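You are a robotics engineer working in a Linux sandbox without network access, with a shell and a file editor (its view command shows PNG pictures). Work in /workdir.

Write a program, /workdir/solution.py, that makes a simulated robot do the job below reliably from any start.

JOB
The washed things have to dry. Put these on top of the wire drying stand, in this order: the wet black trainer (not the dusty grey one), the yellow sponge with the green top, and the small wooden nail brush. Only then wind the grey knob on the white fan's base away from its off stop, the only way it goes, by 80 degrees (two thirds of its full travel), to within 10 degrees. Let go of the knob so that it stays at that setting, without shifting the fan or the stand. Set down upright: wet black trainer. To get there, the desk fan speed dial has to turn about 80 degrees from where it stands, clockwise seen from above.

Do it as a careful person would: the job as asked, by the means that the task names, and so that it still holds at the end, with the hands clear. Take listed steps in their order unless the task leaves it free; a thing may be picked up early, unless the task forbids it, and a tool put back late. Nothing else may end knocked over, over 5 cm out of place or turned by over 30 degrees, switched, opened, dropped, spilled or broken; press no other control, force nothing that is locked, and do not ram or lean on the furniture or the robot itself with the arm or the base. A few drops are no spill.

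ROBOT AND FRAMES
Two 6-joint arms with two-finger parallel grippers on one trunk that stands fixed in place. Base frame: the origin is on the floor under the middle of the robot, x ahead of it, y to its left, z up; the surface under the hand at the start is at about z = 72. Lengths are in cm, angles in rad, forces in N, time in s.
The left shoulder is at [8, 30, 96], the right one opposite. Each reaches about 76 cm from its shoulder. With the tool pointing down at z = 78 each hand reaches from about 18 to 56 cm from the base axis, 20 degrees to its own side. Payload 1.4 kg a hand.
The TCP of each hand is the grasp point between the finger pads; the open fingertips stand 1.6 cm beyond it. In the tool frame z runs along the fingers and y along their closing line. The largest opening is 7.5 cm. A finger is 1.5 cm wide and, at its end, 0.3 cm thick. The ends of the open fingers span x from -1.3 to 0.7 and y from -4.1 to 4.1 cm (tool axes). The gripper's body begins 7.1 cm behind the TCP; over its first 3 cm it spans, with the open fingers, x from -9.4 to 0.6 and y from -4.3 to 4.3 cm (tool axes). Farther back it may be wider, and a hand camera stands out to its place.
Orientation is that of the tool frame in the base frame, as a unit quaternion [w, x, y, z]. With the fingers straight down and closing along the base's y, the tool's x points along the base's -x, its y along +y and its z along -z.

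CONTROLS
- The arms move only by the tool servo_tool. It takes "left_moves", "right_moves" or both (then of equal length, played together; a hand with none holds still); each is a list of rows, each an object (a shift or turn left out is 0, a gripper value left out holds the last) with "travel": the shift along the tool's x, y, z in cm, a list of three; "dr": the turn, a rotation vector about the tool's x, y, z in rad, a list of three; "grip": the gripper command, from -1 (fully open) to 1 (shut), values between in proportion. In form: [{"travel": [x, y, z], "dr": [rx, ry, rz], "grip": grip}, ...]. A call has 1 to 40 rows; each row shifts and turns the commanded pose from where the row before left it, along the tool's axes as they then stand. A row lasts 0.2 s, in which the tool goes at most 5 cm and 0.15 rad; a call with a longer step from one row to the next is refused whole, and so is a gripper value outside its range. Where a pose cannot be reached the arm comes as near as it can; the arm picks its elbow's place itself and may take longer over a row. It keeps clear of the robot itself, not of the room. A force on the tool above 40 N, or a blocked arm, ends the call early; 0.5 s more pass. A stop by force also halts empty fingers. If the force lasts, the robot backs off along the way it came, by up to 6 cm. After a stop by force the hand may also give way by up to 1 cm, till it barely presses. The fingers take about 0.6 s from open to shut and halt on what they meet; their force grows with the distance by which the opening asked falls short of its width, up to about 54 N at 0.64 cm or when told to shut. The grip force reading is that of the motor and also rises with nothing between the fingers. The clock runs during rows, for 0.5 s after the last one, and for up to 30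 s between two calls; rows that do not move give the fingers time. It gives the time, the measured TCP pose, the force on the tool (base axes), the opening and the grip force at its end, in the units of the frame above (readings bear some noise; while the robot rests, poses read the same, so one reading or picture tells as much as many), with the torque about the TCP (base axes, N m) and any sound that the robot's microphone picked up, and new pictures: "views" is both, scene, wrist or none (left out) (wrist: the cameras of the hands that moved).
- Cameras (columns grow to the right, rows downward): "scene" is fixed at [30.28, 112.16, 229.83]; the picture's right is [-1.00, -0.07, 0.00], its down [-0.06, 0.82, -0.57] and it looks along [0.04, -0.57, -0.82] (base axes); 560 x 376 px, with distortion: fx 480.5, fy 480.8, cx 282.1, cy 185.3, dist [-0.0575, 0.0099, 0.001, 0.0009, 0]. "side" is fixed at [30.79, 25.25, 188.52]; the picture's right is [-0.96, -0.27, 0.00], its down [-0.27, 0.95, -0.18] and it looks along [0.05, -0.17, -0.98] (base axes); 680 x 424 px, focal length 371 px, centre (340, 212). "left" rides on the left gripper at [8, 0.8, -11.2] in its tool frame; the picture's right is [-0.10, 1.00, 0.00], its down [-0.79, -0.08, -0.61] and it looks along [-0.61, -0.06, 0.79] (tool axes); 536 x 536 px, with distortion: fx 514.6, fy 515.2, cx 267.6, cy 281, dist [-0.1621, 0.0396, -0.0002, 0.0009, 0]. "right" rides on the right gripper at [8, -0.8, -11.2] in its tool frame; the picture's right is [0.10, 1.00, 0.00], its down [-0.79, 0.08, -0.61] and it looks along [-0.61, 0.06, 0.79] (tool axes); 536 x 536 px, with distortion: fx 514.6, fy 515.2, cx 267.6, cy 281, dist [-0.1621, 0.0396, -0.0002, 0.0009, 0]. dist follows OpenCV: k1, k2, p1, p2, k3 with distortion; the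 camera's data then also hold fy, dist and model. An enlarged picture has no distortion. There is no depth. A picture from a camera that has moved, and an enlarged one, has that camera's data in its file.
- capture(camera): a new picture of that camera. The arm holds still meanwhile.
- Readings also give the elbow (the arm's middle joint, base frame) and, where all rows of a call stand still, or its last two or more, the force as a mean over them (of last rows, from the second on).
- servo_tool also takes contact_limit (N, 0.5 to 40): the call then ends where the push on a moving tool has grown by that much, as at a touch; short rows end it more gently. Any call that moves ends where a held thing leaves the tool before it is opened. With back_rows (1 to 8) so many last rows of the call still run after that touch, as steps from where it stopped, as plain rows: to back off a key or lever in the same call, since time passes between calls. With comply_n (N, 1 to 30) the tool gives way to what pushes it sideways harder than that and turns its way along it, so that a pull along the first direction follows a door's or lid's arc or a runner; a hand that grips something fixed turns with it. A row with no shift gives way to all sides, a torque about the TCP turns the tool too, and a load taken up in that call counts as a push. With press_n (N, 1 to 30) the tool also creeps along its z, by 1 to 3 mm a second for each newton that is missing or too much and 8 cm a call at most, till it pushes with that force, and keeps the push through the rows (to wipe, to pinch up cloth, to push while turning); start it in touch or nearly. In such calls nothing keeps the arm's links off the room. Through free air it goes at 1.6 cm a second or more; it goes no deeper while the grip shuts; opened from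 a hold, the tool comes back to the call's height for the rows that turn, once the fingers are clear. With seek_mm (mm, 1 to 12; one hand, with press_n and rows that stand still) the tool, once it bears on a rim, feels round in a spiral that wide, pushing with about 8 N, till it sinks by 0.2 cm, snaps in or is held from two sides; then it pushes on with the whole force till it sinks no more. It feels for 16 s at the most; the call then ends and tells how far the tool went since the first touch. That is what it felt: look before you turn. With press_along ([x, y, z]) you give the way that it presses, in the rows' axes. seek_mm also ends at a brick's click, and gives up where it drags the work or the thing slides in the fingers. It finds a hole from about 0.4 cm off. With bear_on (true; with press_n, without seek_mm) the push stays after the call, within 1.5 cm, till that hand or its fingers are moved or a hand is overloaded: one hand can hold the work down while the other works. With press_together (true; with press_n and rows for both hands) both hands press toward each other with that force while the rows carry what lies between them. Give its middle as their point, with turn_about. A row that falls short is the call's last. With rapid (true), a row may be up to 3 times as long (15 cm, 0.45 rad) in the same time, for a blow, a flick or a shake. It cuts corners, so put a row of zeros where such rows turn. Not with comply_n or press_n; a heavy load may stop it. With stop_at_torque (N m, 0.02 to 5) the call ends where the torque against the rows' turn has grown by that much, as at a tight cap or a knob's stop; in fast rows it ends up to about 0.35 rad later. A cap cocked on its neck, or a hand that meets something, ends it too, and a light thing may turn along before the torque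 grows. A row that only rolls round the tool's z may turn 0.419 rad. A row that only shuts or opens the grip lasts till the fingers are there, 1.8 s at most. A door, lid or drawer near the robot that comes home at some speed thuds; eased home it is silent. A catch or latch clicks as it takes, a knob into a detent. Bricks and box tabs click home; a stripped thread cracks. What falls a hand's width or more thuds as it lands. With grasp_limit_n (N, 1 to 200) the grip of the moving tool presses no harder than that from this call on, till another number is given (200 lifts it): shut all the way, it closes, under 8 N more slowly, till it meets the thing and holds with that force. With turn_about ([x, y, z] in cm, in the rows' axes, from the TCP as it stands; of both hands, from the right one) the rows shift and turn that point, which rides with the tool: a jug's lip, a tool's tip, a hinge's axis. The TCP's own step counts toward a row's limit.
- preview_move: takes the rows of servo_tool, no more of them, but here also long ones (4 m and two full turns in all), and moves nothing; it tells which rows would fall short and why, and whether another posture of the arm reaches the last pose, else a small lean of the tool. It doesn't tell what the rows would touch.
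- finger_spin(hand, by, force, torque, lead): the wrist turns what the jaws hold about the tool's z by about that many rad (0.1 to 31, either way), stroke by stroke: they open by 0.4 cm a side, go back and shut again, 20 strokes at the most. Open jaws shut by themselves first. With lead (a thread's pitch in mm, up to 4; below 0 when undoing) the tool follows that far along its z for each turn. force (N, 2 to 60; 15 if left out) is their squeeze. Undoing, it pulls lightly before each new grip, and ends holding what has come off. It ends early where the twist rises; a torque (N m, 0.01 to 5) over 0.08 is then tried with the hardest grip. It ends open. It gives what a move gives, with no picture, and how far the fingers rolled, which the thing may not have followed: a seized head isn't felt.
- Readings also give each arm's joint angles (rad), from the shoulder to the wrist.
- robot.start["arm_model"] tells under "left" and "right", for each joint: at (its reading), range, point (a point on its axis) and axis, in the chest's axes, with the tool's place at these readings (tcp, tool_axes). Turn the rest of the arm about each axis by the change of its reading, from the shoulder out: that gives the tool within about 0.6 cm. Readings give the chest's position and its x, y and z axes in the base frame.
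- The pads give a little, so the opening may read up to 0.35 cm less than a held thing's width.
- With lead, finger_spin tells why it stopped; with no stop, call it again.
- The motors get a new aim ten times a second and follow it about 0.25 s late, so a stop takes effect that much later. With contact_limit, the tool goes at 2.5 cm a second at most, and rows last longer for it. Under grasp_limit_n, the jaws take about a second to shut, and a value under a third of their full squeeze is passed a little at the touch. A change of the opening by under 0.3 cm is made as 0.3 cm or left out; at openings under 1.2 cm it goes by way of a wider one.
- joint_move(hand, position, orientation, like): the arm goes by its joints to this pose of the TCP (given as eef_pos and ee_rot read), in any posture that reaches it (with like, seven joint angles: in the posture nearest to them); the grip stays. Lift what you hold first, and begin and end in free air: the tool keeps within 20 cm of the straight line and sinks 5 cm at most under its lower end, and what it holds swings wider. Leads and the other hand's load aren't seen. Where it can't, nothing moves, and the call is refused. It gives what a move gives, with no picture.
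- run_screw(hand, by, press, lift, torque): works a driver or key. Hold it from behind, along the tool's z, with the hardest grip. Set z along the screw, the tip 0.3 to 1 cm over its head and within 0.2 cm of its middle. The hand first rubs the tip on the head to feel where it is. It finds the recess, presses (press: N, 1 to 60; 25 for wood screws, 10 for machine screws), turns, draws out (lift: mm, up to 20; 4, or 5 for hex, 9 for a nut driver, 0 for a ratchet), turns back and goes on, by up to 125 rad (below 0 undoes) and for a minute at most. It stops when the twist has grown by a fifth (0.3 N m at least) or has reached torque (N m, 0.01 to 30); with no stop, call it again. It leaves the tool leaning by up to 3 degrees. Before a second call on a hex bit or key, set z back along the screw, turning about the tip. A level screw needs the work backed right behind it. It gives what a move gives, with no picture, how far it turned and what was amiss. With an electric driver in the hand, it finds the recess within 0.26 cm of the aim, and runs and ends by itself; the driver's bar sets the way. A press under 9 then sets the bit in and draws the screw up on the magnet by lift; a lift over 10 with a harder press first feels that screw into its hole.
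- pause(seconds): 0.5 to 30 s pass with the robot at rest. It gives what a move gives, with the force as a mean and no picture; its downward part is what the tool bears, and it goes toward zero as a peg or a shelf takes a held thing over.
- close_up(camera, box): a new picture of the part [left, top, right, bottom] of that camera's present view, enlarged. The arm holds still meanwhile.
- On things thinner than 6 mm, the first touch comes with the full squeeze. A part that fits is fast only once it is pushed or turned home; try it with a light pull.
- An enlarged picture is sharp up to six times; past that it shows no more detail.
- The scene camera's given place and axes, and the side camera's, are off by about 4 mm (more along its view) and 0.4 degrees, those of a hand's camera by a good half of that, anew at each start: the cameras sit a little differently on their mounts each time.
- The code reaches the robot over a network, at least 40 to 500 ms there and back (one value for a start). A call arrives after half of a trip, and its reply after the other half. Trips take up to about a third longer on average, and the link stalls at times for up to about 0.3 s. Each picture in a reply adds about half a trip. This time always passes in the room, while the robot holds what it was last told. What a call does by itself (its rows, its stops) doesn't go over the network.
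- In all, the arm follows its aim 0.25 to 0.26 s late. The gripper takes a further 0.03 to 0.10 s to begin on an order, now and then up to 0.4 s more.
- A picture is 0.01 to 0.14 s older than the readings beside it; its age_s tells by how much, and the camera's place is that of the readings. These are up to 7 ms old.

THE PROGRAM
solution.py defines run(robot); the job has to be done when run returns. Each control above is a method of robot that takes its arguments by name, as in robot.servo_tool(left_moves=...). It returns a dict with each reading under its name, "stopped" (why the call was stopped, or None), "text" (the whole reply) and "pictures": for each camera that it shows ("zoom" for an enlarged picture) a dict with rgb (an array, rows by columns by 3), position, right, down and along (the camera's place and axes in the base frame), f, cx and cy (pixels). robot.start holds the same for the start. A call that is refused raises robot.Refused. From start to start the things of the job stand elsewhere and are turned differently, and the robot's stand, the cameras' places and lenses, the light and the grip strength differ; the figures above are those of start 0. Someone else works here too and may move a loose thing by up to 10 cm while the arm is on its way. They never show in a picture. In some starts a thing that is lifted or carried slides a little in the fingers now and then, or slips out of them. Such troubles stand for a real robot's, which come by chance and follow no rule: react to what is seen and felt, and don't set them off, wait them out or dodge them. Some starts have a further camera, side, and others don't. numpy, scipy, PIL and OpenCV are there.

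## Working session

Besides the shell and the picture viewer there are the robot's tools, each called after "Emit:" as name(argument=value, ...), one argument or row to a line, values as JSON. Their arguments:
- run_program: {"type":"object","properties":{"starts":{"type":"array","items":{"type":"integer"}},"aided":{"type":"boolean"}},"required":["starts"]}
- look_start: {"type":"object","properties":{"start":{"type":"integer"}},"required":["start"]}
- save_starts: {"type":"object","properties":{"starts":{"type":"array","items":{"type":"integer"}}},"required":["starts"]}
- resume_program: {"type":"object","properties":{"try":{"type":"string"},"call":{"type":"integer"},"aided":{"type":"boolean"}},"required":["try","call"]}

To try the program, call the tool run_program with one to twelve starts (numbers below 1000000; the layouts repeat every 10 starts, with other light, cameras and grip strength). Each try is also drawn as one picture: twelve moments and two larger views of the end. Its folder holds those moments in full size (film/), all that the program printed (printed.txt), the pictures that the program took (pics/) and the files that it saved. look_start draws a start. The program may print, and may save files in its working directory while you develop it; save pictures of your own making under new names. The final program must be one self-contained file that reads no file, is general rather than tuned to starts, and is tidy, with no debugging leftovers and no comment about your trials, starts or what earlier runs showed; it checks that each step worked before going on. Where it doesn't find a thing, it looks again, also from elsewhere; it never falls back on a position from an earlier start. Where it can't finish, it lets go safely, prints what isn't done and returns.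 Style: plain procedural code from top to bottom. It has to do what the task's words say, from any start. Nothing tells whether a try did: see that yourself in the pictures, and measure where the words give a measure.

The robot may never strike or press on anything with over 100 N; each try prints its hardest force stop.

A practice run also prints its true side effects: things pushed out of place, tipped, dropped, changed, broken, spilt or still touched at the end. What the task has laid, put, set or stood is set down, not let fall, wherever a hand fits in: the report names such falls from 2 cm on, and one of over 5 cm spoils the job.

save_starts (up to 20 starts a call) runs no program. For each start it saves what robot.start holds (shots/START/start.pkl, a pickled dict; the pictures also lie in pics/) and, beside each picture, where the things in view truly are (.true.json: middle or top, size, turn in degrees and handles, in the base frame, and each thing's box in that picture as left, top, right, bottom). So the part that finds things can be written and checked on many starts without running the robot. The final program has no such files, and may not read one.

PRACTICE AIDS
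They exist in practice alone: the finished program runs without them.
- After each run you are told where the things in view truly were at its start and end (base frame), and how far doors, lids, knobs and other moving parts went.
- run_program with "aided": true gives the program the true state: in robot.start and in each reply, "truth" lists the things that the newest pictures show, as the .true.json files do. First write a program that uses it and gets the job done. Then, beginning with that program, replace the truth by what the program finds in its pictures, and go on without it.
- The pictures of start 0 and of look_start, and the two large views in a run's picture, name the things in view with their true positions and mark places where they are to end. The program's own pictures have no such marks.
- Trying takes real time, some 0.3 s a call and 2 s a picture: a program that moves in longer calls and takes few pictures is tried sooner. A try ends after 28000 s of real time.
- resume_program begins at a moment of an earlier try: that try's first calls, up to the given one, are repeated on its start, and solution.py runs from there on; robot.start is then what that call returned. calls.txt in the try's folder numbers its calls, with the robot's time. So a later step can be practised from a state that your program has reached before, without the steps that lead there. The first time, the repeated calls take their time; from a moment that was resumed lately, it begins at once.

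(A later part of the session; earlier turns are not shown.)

```bash
cd /workdir && cat src/4_plan.py src/5_motion.py
```

```text
# ---------------------------------------------------------------- planning

# Heights over a grip: where the hand arrives, turns straight down and is lined up.
HOVER, LOW, OVER = 8.5, 5.2, 3.8
SAG = {"trainer": 3.5, "sponge": 1.0, "brush": 1.0}  # How far a thing may slide down in the fingers.
# Hand poses before the knob: distance back from it, height over the table, lean in degrees.
KNOB_GRIP = (0.45, 5.05, 65)
KNOB_ABOVE = (1.2, 5.6, 65)
KNOB_ENTRY = (3.6, 6.6, 64)
KNOB_NEAR = (5.0, 8.5, 45)
KNOB_FAR = (10.0, 12.5, 20)
# In tool axes: a hand's camera, and the direction in which the fingers hide least from it.
HAND_CAMERA = np.array([8.0, 0, -11.2])
CLEAR_SIGHT = np.array([-0.47, 0, 0.88])


def outermost(name):
    """A few points of the model that span nearly all of it."""
    reaches = CORNERS[name] / np.ptp(CORNERS[name], axis=0) @ block(*[(-1, 0, 1)] * 3).T
    return CORNERS[name][np.unique(reaches.argmax(0))]


def solids_of(name, place):
    if name == "stand":
        # Fingertips may go a little way under its top, between the legs and over their rails.
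        ends, sides = ([14.7, 15.3], [-14.7, -15.3]), ([12.2, 12.8], [-12.2, -12.8])
        core = np.vstack([block([-15.3, 15.3], [-12.8, 12.8], [12.2, 12.8]),
                          block([-11, 11], [-8.5, 8.5], [0])])
        legs = [block(xs, ys, [0, 12.8]) for xs in ends for ys in sides]
        rails = [block(xs, [-12.8, 12.8], [0, 0.5]) for xs in ends]
        return [apply(place, solid) for solid in [core, *legs, *rails]]
    if name == "fan":
        return [apply(place, part) for _, part in MODELS[name]]
    return [apply(place, outermost(name) * [1, 1, 1.2 if name == "trainer" else 1])]


def gap_meter(solids):
    """A function that gives the distance from points to the nearest of these convex solids."""
    faces = [np.unique(ConvexHull(solid).equations.round(3), axis=0) for solid in solids]

    def gap(points):
        columns = points.reshape(-1, 3).T
        gaps = [(planes[:, :3] @ columns + planes[:, 3:]).max(0) for planes in faces]
        return np.min(gaps, 0).reshape(points.shape[:-1])
    return gap


def obstacles(world, without=()):
    return gap_meter([TRUNK] + [solid for name, place in world.places.items()
                                if name not in without for solid in solids_of(name, place)])


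def ball_gaps(gap, stations, balls):
    """Gap of each of the hand's balls at each station, to the obstacles and to the table."""
    points = stations[:, None, :3] + balls[:, :3] @ tool_axes(stations).transpose(0, 2, 1)
    return gap(points) - balls[:, 3], points[..., 2] - TABLE_Z - balls[:, 3]


def arm_gaps(gap, hand, stations):
    links, spare = arm_posture(hand, stations)
    return gap(links[:, :5]) - 4.0, spare


def room(gap, hand, stations, balls):
    """The least gap between the obstacles and the hand or arm, over all these stations."""
    return min(ball_gaps(gap, stations, balls)[0].min(), arm_gaps(gap, hand, stations)[0].min())


def load_balls(grip, sag=0.0):
    """The held thing, in tool axes, as balls of no size."""
    points = apply(grip.in_hand, outermost(grip.name)) - sag * UP @ tool_axes(grip.aligned)
    return np.pad(points, [(0, 0), (0, 1)])


def plan_path(world, hand, goal, balls, without=()):
    """Stations from where the hand is to the goal, by way of two points that keep it clear."""
    start, gap = station(world, hand), obstacles(world, without)

    def shortfalls(path):
        to_things, to_table = ball_gaps(gap, path, balls)
        to_arm, spare = arm_gaps(gap, hand, path)
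        gaps = np.hstack([np.minimum(to_things, to_table + 1), to_arm, 2 + spare[:, None]])
        wanted = np.minimum(3.5, np.linspace(gaps[0], gaps[-1], len(path)).clip(0.5) + 1)
        return (wanted - gaps).clip(0), gaps[1:-1].min()

    def path_by(vias):
        legs = [start, *vias, goal]
        return np.vstack([np.linspace(a, b, 9)[:-1] for a, b in zip(legs, legs[1:])] + [goal])

    def merit(vias):
        path = path_by(vias)
        length = np.linalg.norm(np.diff(path, axis=0) * [1, 1, 1, 15, 40, 25], axis=1).sum()
        return -(shortfalls(path)[0].max(1) ** 2).sum() - 0.05 * length

    top = max(start[2], goal[2])
    tries = [np.array([raised(a, top + rise - a[2]) for a in np.linspace(start, goal, 11)[picks]])
             for rise in (0, 5, 10, 16) for picks in ([0, 10], [3, 7], [0, 5], [5, 10])]
    vias = max(tries, key=merit)
    leaning = 0 if world.held else 0.2
    change, _ = climb(lambda x: merit(vias + x.reshape(2, 6)), [4, 4, 4, 0.3, 0, leaning] * 2, 300)
    vias = vias + change.reshape(2, 6)
    if shortfalls(route([start, *vias, goal], 1.0))[1] < -0.5:
        return None
    return [*vias, goal]


def trainer_grips(place):
    """One finger goes inside the collar. Both are rolled to match its wall, which leans inward."""
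    for side, way, lean, twist in product((1, -1), (1, -1), (12, 22, 28, 34, 40), range(-20, 21, 10)):
        heading = wrap(bearing(place[:3, 1] * side * way) - np.pi / 2)
        point = apply(place, [-5.45, 2.5 * side, 5.8]) - 0.075 * (32 - lean) * unit(heading)
        aligned = np.array([*point, heading, way * 8 * DEG, lean * DEG])
        yield SimpleNamespace(
            kind=(side, way, lean), station=aligned + [0, 0, 0, twist * DEG, 0, 0], aligned=aligned,
            width=0.9, opening=4.4, merit=-abs(lean - 27) / 15 - abs(twist) / 10)


def block_grips(name, place):
    """Grips across a block; in a tight place twisted, rolled aside or near its end.

    It may be set down with a little more or less lean, since it then swings level in the fingers.
    What lies on its side is held by the fingertips, and what is upside down by its near end.
    """
    corners = TOE_CAP if name == "trainer" else CORNERS[name]
    heights, middle = apply(place, corners)[:, 2], apply(place, (corners.min(0) + corners.max(0)) / 2)
    middle[2] = max(heights.min() + 2.3, heights.max() - (1.5 if abs(place[2, 2]) > 0.8 else 0.5))
    best_lean, backs = (56, [2.6]) if is_upside_down(place) else (23, [0, 1.5, 3])
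    for axis, width in zip(place[:3, :3].T, np.ptp(corners, axis=0)):
        if abs(axis[2]) > 0.7 or width > OPEN - 1:
            continue
        opening = min(OPEN, width + 2.6)
        twists, rolls = ((0, -15, 15), (0, -15, 15, -28, 28)) if opening < OPEN else ((0,), (0, -18, 18))
        for way, lean, back, twist, roll, tilt in product(
                (1, -1), range(0, 50, 7), backs, twists, rolls, (0, -14, 14) if is_upright(place) else [0]):
            heading = wrap(bearing(axis * way) - np.pi / 2)
            square = np.array([*(middle - back * unit(heading)), heading, 0, lean * DEG])
            lower_finger = (opening / 2 + 0.3) * np.sin(abs(roll) * DEG)
            yield SimpleNamespace(
                kind=lean + tilt, width=width, opening=opening,
                station=backed(square + np.array([0, 0, 0, twist, roll, 0]) * DEG,
                               max(0, lower_finger - 0.65)),
                aligned=square + np.array([0, 0, 0, 0, roll / 2, tilt]) * DEG,
                merit=-((lean - best_lean) / 15) ** 2 - back ** 2 / 8
                - abs(twist) / 10 - abs(roll) / 7 - abs(tilt) / 7)


def clear_grips(world, name, without=()):
    """The grips that a hand can reach and has room for, best first; of each kind only the best.

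    Closing fingers turn the thing into line with them: it is then held as from "aligned".
    """
    place, gap, best = world.places[name], obstacles(world, (name, *without)), {}
    by_collar = name == "trainer" and is_upright(place)
    grips = list(trainer_grips(place) if by_collar else block_grips(name, place))
    descents = np.array([backed(grip.station, height) for height in (0, 2.5, LOW, HOVER) for grip in grips])
    to_hand = ball_gaps(gap, descents, hand_balls(max(grip.opening for grip in grips)))[0].min(1)
    for hand in SHOULDERS:
        to_arm, spares = arm_gaps(gap, hand, descents)
        clears = np.minimum(to_hand, to_arm.min(1)).reshape(4, -1).min(0)
        for grip, clear, spare in zip(grips, clears, spares.reshape(4, -1).min(0)):
            merit = grip.merit + 0.5 * min(spare, 3) + min(clear, 3) + 3 * min(clear - 1.5, 0)
            merit -= 2 * sum(distance(grip.station, failed) < 2 for failed in world.failed[hand])
            rival = best.get((hand, grip.kind))
            if clear > -0.7 and spare > 0.5 and (not rival or merit > rival.merit):
                best[hand, grip.kind] = SimpleNamespace(**{
                    **vars(grip), "name": name, "hand": hand, "merit": merit, "clear": clear,
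                    "in_hand": np.linalg.inv(tool_place(grip.aligned)) @ place})
    return sorted(best.values(), key=lambda grip: -grip.merit)[:16]


def spots_for(world, grips):
    """Ways to set a thing on the stand from these grips: the best for each place and direction."""
    name, stand = grips[0].name, world.places["stand"]
    grid = apply(stand, block(np.arange(-13.5, 14, 1.5), np.arange(-12, 13, 1.5), [0]))
    least, ample = (-2, 1.0) if name == "trainer" else (0, 2.5)
    knob_hand = np.vstack([apply(tool_place(at), hand_balls(OPEN)[:, :3])
                           for at in knob_stations(world.places["fan"])])
    found = []
    for grip in grips:
        headings = bearing(stand[:3, 3] - SHOULDERS[grip.hand]) + np.arange(-80, 81, 10) * DEG
        spots = np.array([[*point, heading, *grip.aligned[4:]] for point in grid for heading in headings])
        points = load_balls(grip)[:, :3] @ tool_axes(spots).transpose(0, 2, 1)
        spots[:, 2] = STAND_Z - points[..., 2].min(1)
        points += spots[:, None, :3]
        inside, middles = stand_margin(world, points).min(1), points.mean(1)
        spare = np.minimum(*(arm_posture(grip.hand, raised(spots, up))[1] for up in (0, SAG[name] + 4)))
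        wires_crossed = np.ptp(points @ stand[:3, 0], axis=1) / 1.5
        to_knob_hand = np.linalg.norm(middles[:, None] - knob_hand, axis=-1).min(1)
        merits = (grip.merit + 2 * np.minimum(inside, ample) + np.minimum(spare, 2)
                  + np.minimum(wires_crossed, 4) + np.minimum(to_knob_hand - 11, 0))
        for later in THINGS[THINGS.index(name) + 1:]:
            # Leave room over what still lies on the table, in case that is moved toward the stand.
            apart = np.linalg.norm((points - world.places[later][:3, 3])[..., :2], axis=-1).min(1)
            merits += (0.25 if name == "trainer" else 0.1) * np.minimum(apart - 18, 0)
        for i in np.flatnonzero((inside > least) & (stand_margin(world, middles) > (5 if name == "trainer" else 2.5)) & (spare > 0.7)):
            cell = (*(middles[i, :2] // 2.8), spots[i, 3] // (30 * DEG))
            found.append((merits[i], cell, grip, spots[i]))

    gap, best = obstacles(world, (name, "stand")), {}
    for merit, cell, grip, spot in sorted(found, key=lambda entry: -entry[0]):
        if cell not in best:
            balls = np.vstack([hand_balls(release_opening(grip)), load_balls(grip)])
            way_out = np.array([spot, backed(spot, LOW), backed(spot, HOVER)])
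            clear = room(gap, grip.hand, way_out, balls)
            best[cell] = clear > 0.7 and SimpleNamespace(
                grip=grip, station=spot, place=tool_place(spot) @ grip.in_hand,
                merit=merit + crowding(clear),
                balls=np.vstack([np.column_stack([apply(tool_place(at), balls[:, :3]), balls[:, 3]])
                                 for at in (spot, way_out[2], grip.station)]))
    return list(filter(None, best.values()))


def release_opening(grip):
    return min(grip.opening, grip.width + (3.5 if grip.name == "trainer" else 1.5))


def crowding(gap):
    return np.minimum(gap - 3, 0) - 20 * (gap < 0.7)


def plan_spot(world, grips):
    """Choose a grip and a spot on the stand that also leave room for the things still to come."""
    first = THINGS.index(grips[0].name)
    choices = [spots_for(world, grips)]
    if not choices[0]:
        return None
    for later in range(first + 1, len(THINGS)):
        grips = clear_grips(world, THINGS[later], without=THINGS[first:later])
        choices.append(grips and spots_for(world, grips))
    choices = list(filter(None, choices))

    def conflicts(earlier, later):
        gap = gap_meter(solids_of(earlier[0].grip.name, np.eye(4)))
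        balls = np.array([spot.balls for spot in later], np.float32)
        return np.array([crowding((gap(apply(np.linalg.inv(spot.place), balls[..., :3]))
                                   - balls[..., 3]).min(1)) for spot in earlier])

    merits = [np.array([spot.merit for spot in spots]) for spots in choices]
    if len(choices) == 2:
        merits[0] += (conflicts(*choices) + merits[1]).max(1)
    if len(choices) == 3:
        rest = conflicts(*choices[1:]) + merits[1][:, None] + merits[2]
        merits[0] += [(rest + second[:, None] + third).max() for second, third in
                      zip(conflicts(choices[0], choices[1]), conflicts(choices[0], choices[2]))]
    return choices[0][merits[0].argmax()]


def vault(start):
    """Stations that swing the hand over the lower end of what it holds, till that lies flat again."""
    radius, way = start[..., 2] - TABLE_Z - 0.4, unit(start[..., 3])
    return [np.stack([start[..., 0] + radius * np.sin(angle) * way[..., 0],
                      start[..., 1] + radius * np.sin(angle) * way[..., 1],
                      TABLE_Z + 2.2 + (radius - 2.2) * np.cos(angle),
                      start[..., 3], start[..., 4], start[..., 5] * np.cos(angle)], -1)
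            for angle in np.array([20, 45, 70, 90]) * DEG]


def plan_righting(world, grips):
    """Choose a grip and a free spot on the table to right a fallen thing.

    From its side it is rolled over an edge; from upside down it is stood on end for a vault.
    """
    found, gap = [], obstacles(world, [grips[0].name])
    for grip in grips:
        place = tool_place(grip.aligned) @ grip.in_hand
        rolls = (70, -70, 77, -77, 84, -84) if grip.name == "trainer" else (72, -72)
        turns = [(0, -88)] if is_upside_down(place) else list(product(rolls, [0]))
        spots = np.array([[x, y, 0, heading * DEG, roll * DEG, grip.aligned[5] + pitch * DEG]
                          for x, y, heading, (roll, pitch) in
                          product(range(34, 60, 5), range(-35, 50, 5), range(-120, 121, 20), turns)])
        axes = tool_axes(spots)
        points = spots[:, None, :3] + load_balls(grip)[:, :3] @ axes.transpose(0, 2, 1)
        spots[:, 2] = TABLE_Z - points[..., 2].min(1)
        onward = vault(spots) if is_upside_down(place) else [
            spots - np.pad(9 * axes[..., 2], [(0, 0), (0, 3)])]
        ways = np.array([spots, raised(spots, 8), *onward])
        spare = np.min([arm_posture(grip.hand, way)[1] for way in ways], 0)
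        rises = axes[:, 2] @ grip.in_hand[:3, 2] - place[2, 2]
        merits = (grip.merit + np.minimum(spare, 3) + 30 * rises * (grip.name == "trainer")
                  - np.linalg.norm((spots - grip.station)[:, :2], axis=1) / 20)
        balls = np.vstack([hand_balls(release_opening(grip)), load_balls(grip)])
        for i in np.flatnonzero((spare > 0.7) & (rises > 0.3) & within(points, (31, 66), (-38, 55)).all(1)):
            found.append((merits[i], grip, ways[:, i], balls))
    found.sort(key=lambda entry: -entry[0])
    for needed, (merit, grip, way, balls) in product((9, 5, 2), found):
        if room(gap, grip.hand, way, balls) > needed:
            return SimpleNamespace(grip=grip, station=way[0], merit=merit)
    return None


def plan_outlook(world, point):
    """A hand and a station from which its camera has this point well in view."""
    gap, best, best_merit = obstacles(world), None, -np.inf
    for hand, lean, distance, swing in product(SHOULDERS, (-15, 0, 15, 30), (44, 38, 32), (0, -30, 30)):
        at = np.array([0, 0, 0, bearing(point - SHOULDERS[hand]) + swing * DEG, 0, lean * DEG])
        at[:3] = point - apply(tool_place(at), HAND_CAMERA + distance * CLEAR_SIGHT)
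        merit = distance / 4 - lean / 15 - abs(swing) / 30
        if (merit > best_merit and at[0] < 42 and at[2] > STAND_Z + 6
                and arm_posture(hand, at[None])[1] > 1 and room(gap, hand, at[None], hand_balls(OPEN)) > 3):
            best, best_merit = (hand, at), merit
    return best


def knob_station(fan, back, height, lean, swing=0.0):
    """The hand before the knob, pointing at it from a heading swung off the fan's axis (degrees)."""
    spot = KNOB - back * unit(swing * DEG) + height * UP
    return station_of(fan @ tool_place(np.array([*spot, swing * DEG, 0, lean * DEG])))


def knob_stations(fan):
    return [knob_station(fan, *KNOB_GRIP, swing) for swing in (-12, 12)] + [
        knob_station(fan, *KNOB_NEAR), knob_station(fan, *KNOB_FAR)]


# ---------------------------------------------------------------- moving and looking

FAIR, GOOD = 0.35, 0.5  # Qualities of a fit: enough to go by, and enough to stop searching.


def call(world, control, **arguments):
    reply = getattr(world.robot, control)(**arguments)
    if "time_s" in reply:
        world.readings = reply
    return reply


def station(world, hand):
    w, x, y, z = world.readings[hand + "_ee_rot"]
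    axes = Rotation.from_quat([x, y, z, w]).as_matrix()
    return station_of(place_at(world.readings[hand + "_eef_pos"], axes))


def follow(world, hand, stations, step, **options):
    """Give the hand the steps between these stations; return why it was stopped, if it was."""
    path = route(stations, step)
    axes = tool_axes(path)
    rows = [{"travel": (shift @ a).tolist(), "dr": Rotation.from_matrix(a.T @ b).as_rotvec().tolist()}
            for shift, a, b in zip(np.diff(path[:, :3], axis=0), axes, axes[1:])]
    for first in range(0, len(rows), 40):
        reply = call(world, "servo_tool", **{hand + "_moves": rows[first:first + 40]}, **options)
        if reply["stopped"]:
            return reply["stopped"]
    return None


def move(world, hand, goals, step=3.0, **options):
    return follow(world, hand, [station(world, hand), *goals], step, **options)


def reach(world, hand, goals, step=3.0, slack=0.3, **options):
    """Move, then take up what the soft joints have left undone."""
    stopped = move(world, hand, goals, step, **options)
    for _ in range(2):
        error = goals[-1] - station(world, hand)
        if stopped or max(np.linalg.norm(error[:3]), 12 * np.linalg.norm(error[3:])) < slack:
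            break
        stopped = move(world, hand, goals[-1:], 1.0, **options)
    return stopped


def set_fingers(world, hand, opening, **options):
    """Open or shut the fingers; return the opening that they come to."""
    row = {"grip": float(np.clip(1 - 2 * opening / OPEN, -1, 1))}
    return call(world, "servo_tool", **{hand + "_moves": [row]}, **options)[hand + "_grip_width"]


def press_down(world, hand, depth):
    """Let the hand sink, by about depth at most, till it or what it holds bears on something."""
    heights = [station(world, hand)[2]]
    for count in (20, *[8] * int(depth)):
        down = (-UP @ tool_axes(station(world, hand))).tolist()
        reply = call(world, "servo_tool", **{hand + "_moves": [{"travel": [0, 0, 0]}] * count},
                     press_n=3, press_along=down)
        heights.append(station(world, hand)[2])
        if reply["stopped"] or heights[-2] - heights[-1] < 0.5 or heights[0] - heights[-1] > depth:
            break


def ease_off(world, hand):
    """Take the push back, or the soft arm would spring forward when the fingers open."""
    height = station(world, hand)[2]
    for _ in range(6):
        if station(world, hand)[2] < height + 0.2:
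            move(world, hand, [raised(station(world, hand), 0.5)])


def travel(world, hand, goal, slack=0.25, without=()):
    """Go to a station along a clear path; return whether the hand got there."""
    balls = hand_balls(world.readings[hand + "_grip_width"])
    if world.held:
        balls = np.vstack([balls, load_balls(world.held, SAG[world.held.name])])
    path = plan_path(world, hand, goal, balls, without)
    if path is None or reach(world, hand, path, 2.0 if world.held else 3.0, slack):
        return False
    return np.linalg.norm((station(world, hand) - goal)[:3]) < 1.5 + slack


def park(world, but=None):
    for hand, goal in PARKED.items():
        if hand != but and np.linalg.norm((station(world, hand) - goal)[:3]) > 4:
            travel(world, hand, goal, slack=3)


def snap(world, camera, centre=None, radius=None):
    """A picture from this camera, enlarged around a ball if one is given; None if out of view."""
    if centre is None:
        return call(world, "capture", camera=camera)["pictures"][camera]
    whole = snap(world, camera) if camera in SHOULDERS else world.robot.start["pictures"][camera]
    pixels = project(whole, centre + radius * np.vstack([np.eye(3), -np.eye(3)]))
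    size = whole["rgb"].shape[1::-1]
    low, high = np.clip([pixels.min(0), pixels.max(0)], 0, size).astype(int)
    if (high - low).min() < 16:
        return None
    box = [*low.tolist(), *high.tolist()]
    return call(world, "close_up", camera=camera, box=box)["pictures"]["zoom"]


def fixed_pictures(world, *ball):
    return [snap(world, camera, *ball) for camera in world.robot.start["pictures"]
            if camera not in SHOULDERS]


def outlooks(world, near, fixed):
    """Pictures from the fixed cameras, then from the hands all over the table, nearest first."""
    park(world)
    if fixed:
        yield None, fixed_pictures(world)
    points = sorted(block([31, 50], [-32, -11, 11, 33], [TABLE_Z]),
                    key=lambda point: np.linalg.norm(point - near))
    for point in [near, *points]:
        hand, at = plan_outlook(world, point) or (None, None)
        if hand:
            park(world, but=hand)
            set_fingers(world, hand, OPEN)
            if travel(world, hand, at, slack=3):
                yield hand, [snap(world, hand)]


def find(world, names, fixed=True):
    """Locate these things anew, looking from one place after another till each is seen well."""
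    known = [middle_of(name, world.places[name]) for name in names if name in world.places]
    qualities = dict.fromkeys(names, FAIR)
    for hand, pictures in outlooks(world, known[0] if known else np.array([35, -15, TABLE_Z]), fixed):
        for name in names:
            if qualities[name] < GOOD:
                place, quality = search(world, pictures, name)
                if name == "brush" and name in world.handled and not hand:
                    quality = min(quality, GOOD - 0.1)  # From afar its bristles don't show.
                if quality > qualities[name]:
                    world.places[name], qualities[name] = place, quality
        if min(qualities.values()) >= GOOD:
            break
    park(world)
    for name in names:
        if qualities[name] == FAIR:
            raise Unfinished(f"the {name} was not found")
        if fixed and (name == "trainer" or name in world.handled):
            # The fixed cameras tell best where it lies, if they see it at all.
            look_again(world, name)


def look_again(world, name, hand=None, steps=(1.5, 1.5, 0, 0, 0, 0.15), least=FAIR):
    """Fit a thing near its last place, with a hand's camera or else with the fixed ones.

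    If it is seen, note its place and return how far off it was; if not, return infinity.
    """
    old, model = world.places[name], name
    if hand and name == "trainer":
        # From so close only one end shows, and it hardly tells how far off it is.
        model = "collar" if is_upright(old) else "toe"
        steps, least = (0.9, 0.8, 0.05, 0, 0, 0), least - 0.1
    ball = middle_of(name, old), VIEW_RADII[name]
    pictures = [snap(world, hand)] if hand else fixed_pictures(world, *ball)
    place, quality = fit_near(world, model, old, pictures, steps)
    if quality < least:
        return np.inf
    world.places[name] = place
    return shifted_by(name, old, place)


def camera_error(world, hand, view, fingers):
    """How far the fingers seem to lie from where they are read; the same holds for what is near them."""
    tool, everywhere = tool_place(station(world, hand)), SimpleNamespace(**vars(view))
    everywhere.valid = np.ones_like(view.valid)
    return (fit(world, [everywhere], fingers, [tool], (0.25, 0.25, 0.25, 0, 0, 0))[0] - tool)[:3, 3]


def check_on(world, name):
    """Whether a thing has stayed where it was, as far as the fixed cameras can tell."""
    old = world.places[name]
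    pictures = fixed_pictures(world, middle_of(name, old), VIEW_RADII[name])
    place, quality = fit_near(world, name, old, pictures, (2.5, 2.5, 0, 0, 0, 0.1))
    if name in THINGS and quality and quality < FAIR:
        place, quality = search(world, fixed_pictures(world), name)
    if quality < GOOD + 0.1 or shifted_by(name, old, place) < 1.5:
        return True
    world.places[name] = place
    return False
```

```bash
cd /workdir && cat src/6_job.py
```

```text
# ---------------------------------------------------------------- the three things

SQUEEZE = {"trainer": 200, "sponge": 6, "brush": 10}
ALONG_TOP = (0.4, 0.7, 0, 0, 0, 0.05)  # Steps of a fit from close by that keeps a thing's height.


def withdraw(world, grip, opening):
    """Open the fingers and lift them off a thing. The sponge may catch on a tip: shutting frees it."""
    hand = grip.hand
    for _ in range(3):
        set_fingers(world, hand, opening)
        at = station(world, hand)
        move(world, hand, [backed(at, 4.4)], 0.8)
        if grip.name != "sponge" or set_fingers(world, hand, 0, grasp_limit_n=SQUEEZE["sponge"]) < 0.3:
            break
        press_down(world, hand, LOW)
        ease_off(world, hand)
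    set_fingers(world, hand, opening)
    move(world, hand, [backed(at, LOW), backed(at, HOVER)], 0.8)


def still_held(world):
    """Whether the thing is still between the fingers; if it is gone, note where it was lost."""
    held = world.held
    if world.readings[held.hand + "_grip_width"] > 0.6 * held.width or set_fingers(world, held.hand, 0) > 0.25:
        return True
    world.places[held.name] = tool_place(station(world, held.hand)) @ held.in_hand
    world.places[held.name][2, 3] = TABLE_Z
    world.held = None
    return False


def sideways_error(world, grip, target, on_thing):
    """From just over a thing, see how far aside the target lies; None if the thing isn't seen."""
    name, hand, picture = grip.name, grip.hand, snap(world, grip.hand)
    place, quality = fit_near(world, name, world.places[name], [picture], (0.3, 0.3, 0.4, 0, 0, 0.05))
    if quality < FAIR:
        return None
    view, across = make_view(world, picture, station(world, hand)[:3], 6.5, 400), tool_axes(target)[:, 1]
    goal = (place @ on_thing)[:3, 3] - camera_error(world, hand, view, "open fingers")
    log('   centre off %.2f'%((goal - target[:3]) @ across)) #DEV
    return (target[:3] - goal) @ across * across


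def come_down(world, grip, misses):
    """Bring the open fingers round the thing, looking on the way; return the station reached.

    Return None if the thing isn't seen near its place, or the hand is held up. After misses the
    hand's camera is trusted further, since a thing that fell may rest on another one.
    """
    name, hand, target = grip.name, grip.hand, grip.station
    on_thing = np.linalg.inv(world.places[name]) @ tool_place(target)
    doubt = min(misses, 3) + (2.4 if name == "trainer" else 3.5)
    rise = 0.6 + min(misses, 3) * (1.0 if name == "trainer" else 0.3)
    set_fingers(world, hand, OPEN)
    if not travel(world, hand, backed(target, HOVER), slack=0.8):
        return None
    for height, steps in ((HOVER, (1, 1, 0.6, 0, 0, 0.1)), (LOW, ALONG_TOP)):
        if height == LOW:
            move(world, hand, [backed(target, LOW + 0.6)], 1.0)
            move(world, hand, [backed(target, LOW)], 1.0)
        if look_again(world, name, hand, steps) > doubt:
            return None
        target = station_of(world.places[name] @ on_thing)
        swing = 0.07 * max(grip.clear, 0.7)
        target[2] = grip.station[2] + np.clip(target[2] - grip.station[2], 0, rise)
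        target[3] = grip.station[3] + np.clip(wrap(target[3] - grip.station[3]), -swing, swing)
    set_fingers(world, hand, grip.opening)
    barely_fits, across = grip.opening == OPEN, tool_axes(target)[:, 1]
    for _ in range(5):
        # Coming down the same way each time, the joints lag the same, so the correction holds.
        move(world, hand, [backed(target, height) for height in (OVER + 2.8, LOW, OVER)], 1.0)
        error = sideways_error(world, grip, target, on_thing) if barely_fits else 0
        if error is None:
            return None
        target[:3] -= error
        aside = (station(world, hand) - backed(target, OVER))[:3] @ across
        log('   aside %.2f'%aside) #DEV
        if abs(aside) < (0.15 if barely_fits else 0.4):
            break
    stopped = follow(world, hand, [backed(target, OVER), target], 0.8, contact_limit=14)
    if not stopped and station(world, hand)[2] > target[2] + 0.5 and world.readings[hand + "_wrist_force"][2] < 7:
        move(world, hand, [target], 0.8, contact_limit=14)
    log('   target',_st(target)) #DEV
    if np.linalg.norm((station(world, hand) - target)[:3]) > 1.5 or (
            barely_fits and look_again(world, name, hand, (0.3, 0.3, 0.4, 0, 0, 0), 0.22) == np.inf):
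        world.handled.add(name)  # A finger may have tipped it.
        return None
    return target


def let_go(world):
    held, world.held = world.held, None
    world.places[held.name] = tool_place(station(world, held.hand)) @ held.in_hand
    withdraw(world, held, release_opening(held))


def pick_up(world, grip, misses):
    """Take the thing and lift it a little; return whether it is held."""
    name, hand = grip.name, grip.hand
    target = come_down(world, grip, misses)
    if target is not None:
        width = set_fingers(world, hand, 0, grasp_limit_n=min(20, SQUEEZE[name]))
        if width > 0.3:
            world.handled.add(name)
        if SQUEEZE[name] > 20:
            width = set_fingers(world, hand, 0, grasp_limit_n=SQUEEZE[name])
        if 0.55 * grip.width < width < grip.width + 0.9:
            world.held = grip
            del world.places[name]
            reach(world, hand, [backed(target, LOW)], 1.0, slack=1.0)
            if still_held(world):
                if world.readings[hand + "_grip_width"] > 0.75 * width or misses > 2:
                    return True
                # It has slid down to the fingertips: put it back and take it anew.
                press_down(world, hand, LOW + 2)
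                ease_off(world, hand)
                let_go(world)
                return False
    world.failed[hand].append(grip.station)
    withdraw(world, grip, max(grip.opening, world.readings[hand + "_grip_width"]))
    return False


def set_down(world, spot, plan):
    """Carry the held thing over its spot and lower it by feel; return the spot, unless it is lost."""
    held = world.held
    height = SAG[held.name] + 3.7
    for _ in range(4):
        arrived = travel(world, held.hand, raised(spot.station, height), slack=0.8)
        if not still_held(world):
            return None
        if check_on(world, "stand") and arrived:
            press_down(world, held.hand, height + 2.5)
            if not still_held(world):
                return None
            if -2.5 < station(world, held.hand)[2] - spot.station[2] < height - 1:
                return spot
            move(world, held.hand, [raised(spot.station, height + 1.5)], 1.0)
        spot = plan(world, [held])
        if not spot:
            break
    raise Unfinished(f"no clear spot was reached with the {held.name}")


def is_on_stand(world, name):
    place = world.places[name]
    middle = middle_of(name, place)
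    return middle[2] > STAND_Z and stand_margin(world, middle) > 1 and is_upright(place)


def put_on_stand(world, name):
    """Go on till the thing has been set down on the stand and is seen to lie there, upright."""
    misses = 0
    for _ in range(12):
        place, grips = world.places[name], clear_grips(world, name)
        plan = plan_spot if is_upright(place) else plan_righting
        spot = grips and plan(world, grips)
        spot = spot and pick_up(world, spot.grip, misses) and set_down(world, spot, plan)
        if not spot:
            misses += 1
            if misses > 2:
                world.handled.add(name)
            find(world, [name], fixed=misses % 3 != 0)
            continue
        hand = spot.grip.hand
        if plan is plan_righting:
            if is_upside_down(place):
                move(world, hand, vault(station(world, hand)), 0.7, contact_limit=25)
            let_go(world)
            find(world, [name])
            continue
        ease_off(world, hand)
        let_go(world)
        world.places[name] = spot.place
        # Seen from the fixed cameras, the trainer may hide the small things.
        seen = name != "trainer" and look_again(world, name, hand, ALONG_TOP) < 3.5
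        park(world)
        if look_again(world, name, least=0.22) == np.inf and not seen:
            find(world, [name])
        if is_on_stand(world, name):
            return
    raise Unfinished(f"the {name} could not be taken, or did not stay on the stand")


# ---------------------------------------------------------------- the knob

def face_knob(world, outlook):
    """Go to an outlook before the knob; return whether the hand got there."""
    return any(travel(world, "right", knob_station(world.places["fan"], *outlook, swing), slack=0.6)
               for swing in (0, 10, -10))


def look_at_fan(world, least):
    """Fit the fan's foot with the right hand's camera; return how far off it was, if it is seen."""
    fan = world.places["fan"]
    place, quality = fit_near(world, "foot", fan, [snap(world, "right")], (1, 1, 1.5, 0.04, 0.04, 0.1))
    if quality < least:
        return np.inf
    world.places["fan"] = place
    return np.linalg.norm(apply(place, KNOB) - apply(fan, KNOB))


def read_knob(world, expected):
    """The knob's angle in degrees, clockwise from pointing at the fan's stem."""
    for _ in range(4):
        moved = look_at_fan(world, GOOD) if face_knob(world, KNOB_FAR) else np.inf
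        if moved == np.inf:
            find(world, ["fan"])
        if moved > 2.5:
            continue
        fan = world.places["fan"]
        guesses = [fan @ place_at(KNOB, turn(-UP * (expected + off) * DEG)) for off in (0, -25, 25, -50)]
        centre = middle_of("knob", guesses[0])
        view = make_view(world, snap(world, "right", centre, 4), centre, VIEW_RADII["knob"], 400)
        knob, quality = fit(world, [view], "knob", guesses, (0.3, 0.3, 0.6, 0, 0, 0.2))
        if quality > GOOD:
            return -bearing((np.linalg.inv(fan) @ knob)[:3, 0]) / DEG
    raise Unfinished("the knob's setting cannot be seen")


def sight_knob(world, angle):
    """See the knob and the fingertips in one picture, which cancels the camera's own error.

    Return the fan's place as the hand has to take it, or None if the knob isn't there.
    """
    fan, tool = world.places["fan"], tool_place(station(world, "right"))
    guess = fan @ place_at(KNOB, turn(-UP * angle * DEG))
    centre = middle_of("knob", guess)
    view = make_view(world, snap(world, "right", centre, 5.5), centre, 4.4, 400)
    view.valid[:] = True
    knob, _ = fit(world, [view], "profile", [guess], (0.3, 0.3, 0.4, 0, 0, 0))
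    fingers, _ = fit(world, [view], "fingers", [tool], (0.25, 0.25, 0.25, 0, 0, 0))
    log('   sight',((knob - guess - fingers + tool)[:3, 3]@fan[:3,:3]).round(2),'dark %.2f'%grade_of(view, ["dark"])[paint(view, "profile", knob) > 0].mean()) #DEV
    if grade_of(view, ["dark"])[paint(view, "profile", knob) > 0].mean() < 0.2:
        return None
    return place_at((knob - guess - fingers + tool)[:3, 3], np.eye(3)) @ fan


def wind_knob(world, angle, goal):
    """Turn the knob from one angle to about another.

    The fan's cage hangs over the knob, so the hand comes in low and turns it in short strokes.
    """
    hand, gap = "right", obstacles(world, without=("fan",))

    def at(pose, swing):
        return knob_station(world.places["fan"], *pose, swing)

    def clearance(swing):
        stations = np.array([at(KNOB_GRIP, swing), at(KNOB_ENTRY, swing)])
        return min(2.0, room(gap, hand, stations, hand_balls(KNOB_OPENING))) - abs(swing) / 30

    middle = max((0, 4, -4), key=lambda swing: min(clearance(swing - 10), clearance(swing + 10)))
    entry = max((middle, middle + 8, middle - 8), key=clearance)
    strokes = int(np.ceil(abs(goal - angle) / 21))
    sweep = (goal - angle) / strokes + np.sign(goal - angle)  # The soft joints lose a little of it.
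    set_fingers(world, hand, KNOB_OPENING)
    fan = None if reach(world, hand, [at(KNOB_ENTRY, entry)], 1.2) else sight_knob(world, angle)
    if fan is not None:
        world.places["fan"] = fan
        stroke = [at(KNOB_GRIP, middle + share * sweep) for share in np.linspace(0.5, -0.5, 5)]
        stopped = reach(world, hand, [at(KNOB_ABOVE, entry)], 0.5) or reach(world, hand, stroke[:1], 0.5)
        for left in reversed(range(strokes)):
            if stopped or not 2.5 < set_fingers(world, hand, 0, grasp_limit_n=7) < 3.7:
                break
            stopped = follow(world, hand, stroke, 0.7)
            set_fingers(world, hand, KNOB_OPENING)
            if left and not stopped:
                stopped = follow(world, hand, stroke[::-1], 1.0)
                if np.linalg.norm((station(world, hand) - stroke[0])[:3]) > 0.4:
                    stopped = move(world, hand, stroke[:1], 0.5)
        set_fingers(world, hand, KNOB_OPENING)
        move(world, hand, [at(KNOB_ABOVE, entry), at(KNOB_ENTRY, entry)], 0.8)
    move(world, hand, [at(KNOB_NEAR, 0)], 1.2)
    set_fingers(world, hand, OPEN)


def set_knob(world, by):
    set_fingers(world, "right", OPEN)
    angle = read_knob(world, 0)
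    goal = angle + by
    for tolerance in (5, 5, 5, 6, 7, 7):
        if face_knob(world, KNOB_NEAR) and not 1.5 < look_at_fan(world, FAIR) < np.inf:
            wind_knob(world, angle, goal)
        angle = read_knob(world, goal)
        if abs(goal - angle) < tolerance:
            return
    raise Unfinished(f"the knob stands {abs(goal - angle):.0f} degrees off its setting")


# ---------------------------------------------------------------- the job

def run(robot):
    world = SimpleNamespace(robot=robot, readings=robot.start, places={}, held=None,
                            handled=set(), failed={hand: [] for hand in SHOULDERS})
    to_do = [f"{name} on the stand" for name in THINGS] + ["knob set"]
    try:
        for hand in PARKED:
            move(world, hand, [raised(station(world, hand), 7), PARKED[hand]])
        find(world, ["fan", "stand", *THINGS])
        for name in THINGS:
            put_on_stand(world, name)
            to_do.pop(0)
        for name in THINGS:
            if not check_on(world, name) and not is_on_stand(world, name):
                to_do.insert(0, f"{name} on the stand")
                put_on_stand(world, name)
                to_do.pop(0)
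        set_knob(world, 80)
        print("Done: trainer, sponge and brush are on the stand, and the knob is set.")
    except (Unfinished, robot.Refused) as reason:
        print(f"Not done: {', '.join(to_do)} ({reason}).")
    if world.held:
        press_down(world, world.held.hand, 30)
        ease_off(world, world.held.hand)
        let_go(world)
    park(world)
```

```bash
cd /workdir && cat sub.py x_slip.py x_res.py mc4.py src/dev.py; cat sm.sh ph.sh; cat mc2.py
```

```text
def sub(p,*pairs):
    p='/workdir/src/'+p; s=open(p).read()
    for a,b in pairs:
        assert s.count(a)==1,(p,a,s.count(a)); s=s.replace(a,b)
    open(p,'w').write(s)
def between(p,a,b,new):
    p='/workdir/src/'+p; s=open(p).read(); i=s.index(a); j=s.index(b,i+1) if b else len(s)
    open(p,'w').write(s[:i]+new+s[j:])
# emulate one slip-out: thing and share of the carry chosen by the network delay / start picture
_set_down=set_down; _SL={}
def set_down(world,spot,plan):
    held=world.held
    if not _SL:
        rng=np.random.default_rng(int(world.robot.start['pictures']['scene']['rgb'].sum())); _SL.update(name=SLIP or THINGS[rng.integers(3)],share=rng.uniform(.1,.9),done=False)
    if held.name==_SL['name'] and not _SL['done']:
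        _SL['done']=True; hand=held.hand
        balls=np.vstack([hand_balls(world.readings[hand+'_grip_width']),load_balls(held,SAG[held.name])])
        path=route([station(world,hand),*plan_path(world,hand,raised(spot.station,SAG[held.name]+3.7),balls)],2.0)
        move(world,hand,list(path[1:max(2,int(len(path)*_SL['share']))]),2.5)
        set_fingers(world,hand,held.width+1.5); call(world,'pause',seconds=1); set_fingers(world,hand,0)
        t=_T[_KEY[held.name]]; print('SLIP',held.name,'%.2f'%_SL['share'],_st(station(world,hand)),'->',t['centre'],t.get('tilt',''),t.get('top_z',''))
        log('SLIP')
        if not still_held(world): return False
    return _set_down(world,spot,plan)
def set_knob(world,by): pass
SLIP=None
# resume harness: re-find everything, then put NAME on the stand
def run(robot):
    st=robot.start
    world = SimpleNamespace(robot=robot, readings=st, places={}, held=None, handled=set(), failed={hand: [] for hand in SHOULDERS})
    st['pictures']={c:call(world,'capture',camera=c)['pictures'][c] for c in('scene','side')}
    world.readings=st
    for n in ('fan','stand'): world.places[n]=_true(n)
    for hand in PARKED: move(world, hand, [raised(station(world, hand), 7)])
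    for n in THINGS: world.handled.add(n); find(world,[n])
    for name in THINGS:
        if not is_on_stand(world,name): put_on_stand(world,name); break
exec(open('dv.py').read())
np.set_printoptions(suppress=True,precision=1)
rng=np.random.default_rng(0)
for name in sys.argv[1:]:
  ok=[]
  for i in range(20):
    T=truth_file(i); P={n:true_place(T,n) for n in KEY}
    for e in THINGS[:THINGS.index(name)]: del P[e]
    if name!='trainer': P['trainer']=P['stand']@place_at([0,0,12.8],np.eye(3)); P['trainer'][1,3]+=7
    w=SimpleNamespace(places=P,held=None,failed={h:[] for h in SHOULDERS},handled=set(THINGS))
    home=P[name][:3,3].copy(); gap=obstacles(w,(name,))
    for _ in range(99):
        pt=home+rng.uniform(0,.6)*(P['stand'][:3,3]-home)+[*rng.normal(0,3,2),0]
        P[name]=resting(name,pt,rng.uniform(-3.14,3.14),rng.choice(RESTING_ROLLS[name][1:])*DEG)
        if gap(apply(P[name],CORNERS[name])).min()>.5 and stand_margin(w,apply(P[name],CORNERS[name])).max()<0 and pt[0]>27: break
    t=time.time(); g=clear_grips(w,name); s=g and plan_righting(w,g)
    ok.append(bool(s))
    if i<6 or not s: print(name,i,len(g),'%.1fs'%(time.time()-t),s and (s.grip.hand,np.r_[s.grip.station[:3],s.grip.station[3:]/DEG],np.r_[s.station[:3],s.station[3:]/DEG],round(P[name][2,2]),round(s.merit,1)))
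  print(name,np.mean(ok))


# ================= DEV HARNESS
import pickle as _pk, time as _tm, traceback as _tb
_LOG=open('log.txt','w'); _T={}; _REC=[]; _IMS=[]; _S={'pic':None}
def log(*a): print(*a,file=_LOG,flush=True)
_KEY={'toe':'wet trainer','profile':'desk fan speed dial','fingers':'-','open fingers':'-','collar':'wet trainer','trainer':'wet trainer','brush':'nail brush','stand':'wire drying stand','sponge':'sponge','fan':'desk fan speed dial','knob':'desk fan speed dial','foot':'desk fan speed dial'}
def _true(n):
    T=_T; t=T.get(_KEY[n])
    if t is None: return None
    if n=='sponge': c=np.array(t['corners'])[:,:2]; D=(c[:,None]-c).reshape(-1,2); d=np.linalg.norm(D,axis=1); yaw=bearing(D[abs(d-9).argmin()]) if abs(d-9).min()<abs(d-6).min()+.1 else bearing(D[abs(d-6).argmin()])+np.pi/2; z=t['centre'][2]-1.6
    elif n in('fan','knob','foot','profile'): yaw=(T.get('desk fan',{'yaw':-129})['yaw']+90)*DEG-(n in('knob','profile'))*t['now']*DEG; z=72
    else: yaw=t.get('yaw',0)*DEG; z=t['foot_top_z'][0]
    return place_at(np.array([*t['centre'][:2],z])+6*unit(yaw)*(n in('fan','foot')),turn(UP*yaw))
def _err(n,P):
    Q=_true(n)
    if Q is None or P is None: return ''
    return 'err %s tilt %s'%(np.r_[(P-Q)[:3,3],wrap(bearing(P[:3,0])-bearing(Q[:3,0]),2*np.pi if n in('trainer','collar','fan','knob','foot') else np.pi)/DEG].round(1),_T[_KEY[n]].get('tilt'))
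np.set_printoptions(suppress=True)
def _st(s): return ' '.join('%.1f'%v for v in np.r_[s[:3],s[3:]/DEG])
_call=call
def call(world,control,**a):
    r=_call(world,control,**a)
    for t in r.get('truth',[]):
        if 'centre' in t:
            o=_T.get(t['name'])
            if o and t['name'] in _KEY.values() and (np.linalg.norm(np.subtract(o['centre'],t['centre']))>.09 or abs(o.get('now',0)-t.get('now',0))>.4): log('      truth',t['name'],t['centre'],t.get('yaw',''),t.get('tilt',''),t.get('now',''))
            _T[t['name']]=t
    if control=='servo_tool':
        h='left' if 'left_moves' in a else 'right'; rows=a[h+'_moves']
        log('%6.1f'%r['time_s'],h[0],'n%d'%len(rows),('grip %.2f'%rows[0]['grip']) if 'grip' in rows[0] else 'PRESS' if 'press_n' in a else '',_st(station(world,h)),'w',r[h+'_grip_width'],'F',np.round(r[h+'_wrist_force']).astype(int),('STOP '+r['stopped'][:75]) if r['stopped'] else '',r.get('sound',''))
    elif r.get('pictures'):
        for k,p in r['pictures'].items():
            p=dict(p); p['jpg']=cv2.imencode('.png' if a.get('camera') in SHOULDERS else '.jpg',p.pop('rgb'))[1]
            _REC.append(dict(camera=a.get('camera'),key=k,pic=p,T=dict(_T),places=dict(world.places),held=world.held and dict(vars(world.held)),r={k:v for k,v in world.readings.items() if k not in('pictures','truth','text','arm_model')}))
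    return r
_fit=fit
def fit(world,views,name,guesses,*a,**k):
    P,q=_fit(world,views,name,guesses,*a,**k)
    if len(guesses)==1 or name=='knob':
        log('   fit',name,'#%d'%(len(_REC)-1),'q %.2f'%q,'up',(P[:2,2]/DEG).round(0),'moved %.1f'%shifted_by(name,guesses[0],P),_err(name,P))
        for v in filter(None,views):
            im=np.clip(v.rgb[:,:,::-1]*1.3,0,255).astype(np.uint8); im[~v.valid]//=2
            im[cv2.morphologyEx(paint(v,name,P),cv2.MORPH_GRADIENT,np.ones((2,2),np.uint8))>0]=(0,255,0)
            im=cv2.resize(im,(220,220)); cv2.putText(im,'%d %s %.2f'%(len(_REC)-1,name,q),(2,12),0,.45,(0,255,255)); _IMS.append(im)
    return P,q
_search=search
def search(world,pictures,name,*a,**k):
    P,q=_search(world,pictures,name,*a,**k); log('   search',name,'#%d'%(len(_REC)-1),'q %.2f'%q,P is not None and (P[:3,3].round(1),P[:3,2].round(1)),_err(name,P)); return P,q
_plan_spot=plan_spot
def plan_spot(world,grips,*a,**k):
    s=_plan_spot(world,grips,*a,**k); log('== plan',grips[0].name,s and (s.grip.hand,_st(s.grip.station),'%.1f'%s.grip.merit,'->',_st(s.station),'%.1f'%s.merit)); return s
_plan_righting=plan_righting
def plan_righting(world,grips,*a,**k):
    s=_plan_righting(world,grips,*a,**k); log('== plan',grips[0].name,'RIGHTING',s and (s.grip.hand,_st(s.grip.station),'%.1f'%s.grip.merit,'->',_st(s.station),'%.1f'%s.merit)); return s
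_plan_path=plan_path
def plan_path(world,hand,goal,*a,**k):
    p=_plan_path(world,hand,goal,*a,**k); log('   path',' > '.join(_st(s) for s in p) if p else 'NONE to '+_st(goal)); return p
_read_knob=read_knob
def read_knob(world,*a):
    r=_read_knob(world,*a); log('   READ %.1f true %s'%(r,_T.get(_KEY['knob'],{}).get('now'))); return r
_run=run
def run(robot):
    for t in robot.start.get('truth',[]):
        if 'centre' in t: _T[t['name']]=t
    t0=_tm.process_time()
    try: _run(robot)
    except Exception: log(_tb.format_exc()); print(_tb.format_exc()[-600:])
    log('cpu',_tm.process_time()-t0); _pk.dump(_REC,open('rec.pkl','wb'))
    if _IMS:
        while len(_IMS)%8: _IMS.append(0*_IMS[0])
        cv2.imwrite('fits.jpg',np.vstack([np.hstack(_IMS[i:i+8]) for i in range(0,len(_IMS),8)]))
for d in runs/$1*; do echo -n "${d#runs/}: "; awk '/fit foot/{exit} 1' $d/log.txt | grep -E "== plan|STOP|grip 1.00|thud|search|NONE|Error" | awk '/== plan/{printf "%s%s ", substr($3,1,2), ($4=="None"?"-NONE":"")} /search/{printf "s%s%s ", substr($2,1,1), substr($5,2)} /grip 1.00/{printf "(%s) ", $13} /left the/{printf "LEFT "} /STOP/{printf "STOP "} /thud/{printf "THUD "} /path NONE/{printf "NOPATH "} /Error/{printf "ERROR "}'; grep READ $d/log.txt | awk '{printf "|%s/%s", $2,$4}'; echo; done
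#!/bin/bash
# ph.sh RUN from-regex to-regex [max]
awk "/$2/{p=1} p" /workdir/runs/$1/log.txt | awk "NR>1&&/$3/{exit} 1" | grep -v '^   path [0-9]' | cut -c1-150 | sed 's/  */ /g; s/up \[-*0. -*0.\] //; s/ tilt None//; s/array//g' | head -${4:-80}
# mc2.py 'layouts' thing n : nominal plan up to the thing, then n displaced copies of it
exec(open('mc.py').read().split('ims=[]')[0])
def box_of(n,P): return [apply(P,block([-15.3,15.3],[-12.8,12.8],[0,12.8]))] if n=='stand' else solids_of(n,P)
def jitter(P,rng):
    for n in('stand','trainer','sponge','brush'):
        for k in range(200):
            s=3 if n=='stand' else 5
            Q=nudged(P[n],np.r_[rng.uniform(-s,s,2),0],UP*(rng.uniform(-3.2,3.2) if n!='stand' else rng.integers(4)*np.pi/2+rng.uniform(-.25,.25)),P[n][:3,3])
            if free(P,n,Q,3.5): P[n]=Q; break
def free(P,n,Q,m):
    w=SimpleNamespace(places={k:v for k,v in P.items() if k!=n and v[2,3]<80}); C=apply(Q,CORNERS[n]*[1,1,0.1]+UP)
    return gap_meter([S for k,v in w.places.items() for S in box_of(k,v)])(C).min()>m and C[:,0].min()>22 and gap_meter(box_of(n,Q))(np.vstack([apply(v,CORNERS[k]*[1,1,.1]+UP) for k,v in w.places.items()])).min()>m
def one(w,n):
    P=w.places; G=clear_grips(w,n)
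    if not G: return None,'NO GRIP'
    sp=plan_spot(w,G)
    if not sp: return None,'NO SPOT'
    g=sp.grip; B=hand_balls(g.opening); p1=plan_path(w,g.hand,backed(g.station,HOVER),hand_balls(OPEN))
    w.at[g.hand]=backed(g.station,LOW); w.held=g
    p2=plan_path(w,g.hand,raised(sp.station,SAG[n]+3.7),np.vstack([B,load_balls(g,SAG[n])]),(n,)); w.held=None
    old=P[n]; P[n]=sp.place; w.at[g.hand]=backed(sp.station,HOVER); p3=plan_path(w,g.hand,PARKED[g.hand],B); w.at=dict(PARKED); P[n]=old
    return sp,'%s l%d r%d t%d c%.1f g%.1f s%.1f%s'%(g.hand[0],round(g.station[5]/DEG),round(g.station[4]/DEG),round((g.aligned-g.station)[5]/DEG),g.clear,g.merit,sp.merit-g.merit,'' if p1 and p2 and p3 else ' PATH %s'%[bool(p) for p in(p1,p2,p3)])
if __name__=='__main__':
  for i in eval(sys.argv[1]):
    rng=np.random.default_rng(i); P=places(truth(i%10)); t0=time.time()
    if i>=10: jitter(P,rng)
    w=SimpleNamespace(places=P,at=dict(PARKED),held=None,failed={'left':[],'right':[]}); out=[]; bad=[]; tot=0
    for n in THINGS:
        if n==sys.argv[2]:
            base=P[n]
            for k in range(400):
                if tot==int(sys.argv[3]): break
                Q=nudged(base,rng.uniform(4.5,10)*unit(rng.uniform(-3.2,3.2)),UP*rng.uniform(-.13,.13),base[:3,3])
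                gs=gap_meter(box_of('stand',P['stand']))(apply(Q,CORNERS[n]*[1,1,.1])+UP*5).min()
                if not free(P,n,Q,-0.3) or (gs>4 and k<300): continue
                tot+=1; P[n]=Q; sp,txt=one(w,n); P[n]=base
                if not sp or 'PATH' in txt or sp.grip.clear<0.7 or len(sys.argv)>4: bad.append('     (%.1f %.1f %.0f) gap %.1f %s'%(*Q[:2,3],bearing(Q[:3,0])/DEG,gs,txt))
        sp,txt=one(w,n); out.append(n[:2]+' '+txt)
        if not sp: break
        P[n]=sp.place
    print(i,*out,'%d/%d'%(len(bad),tot),'%.0fs'%(time.time()-t0),sep=' | ',flush=True)
    for b in bad: print(b)
```

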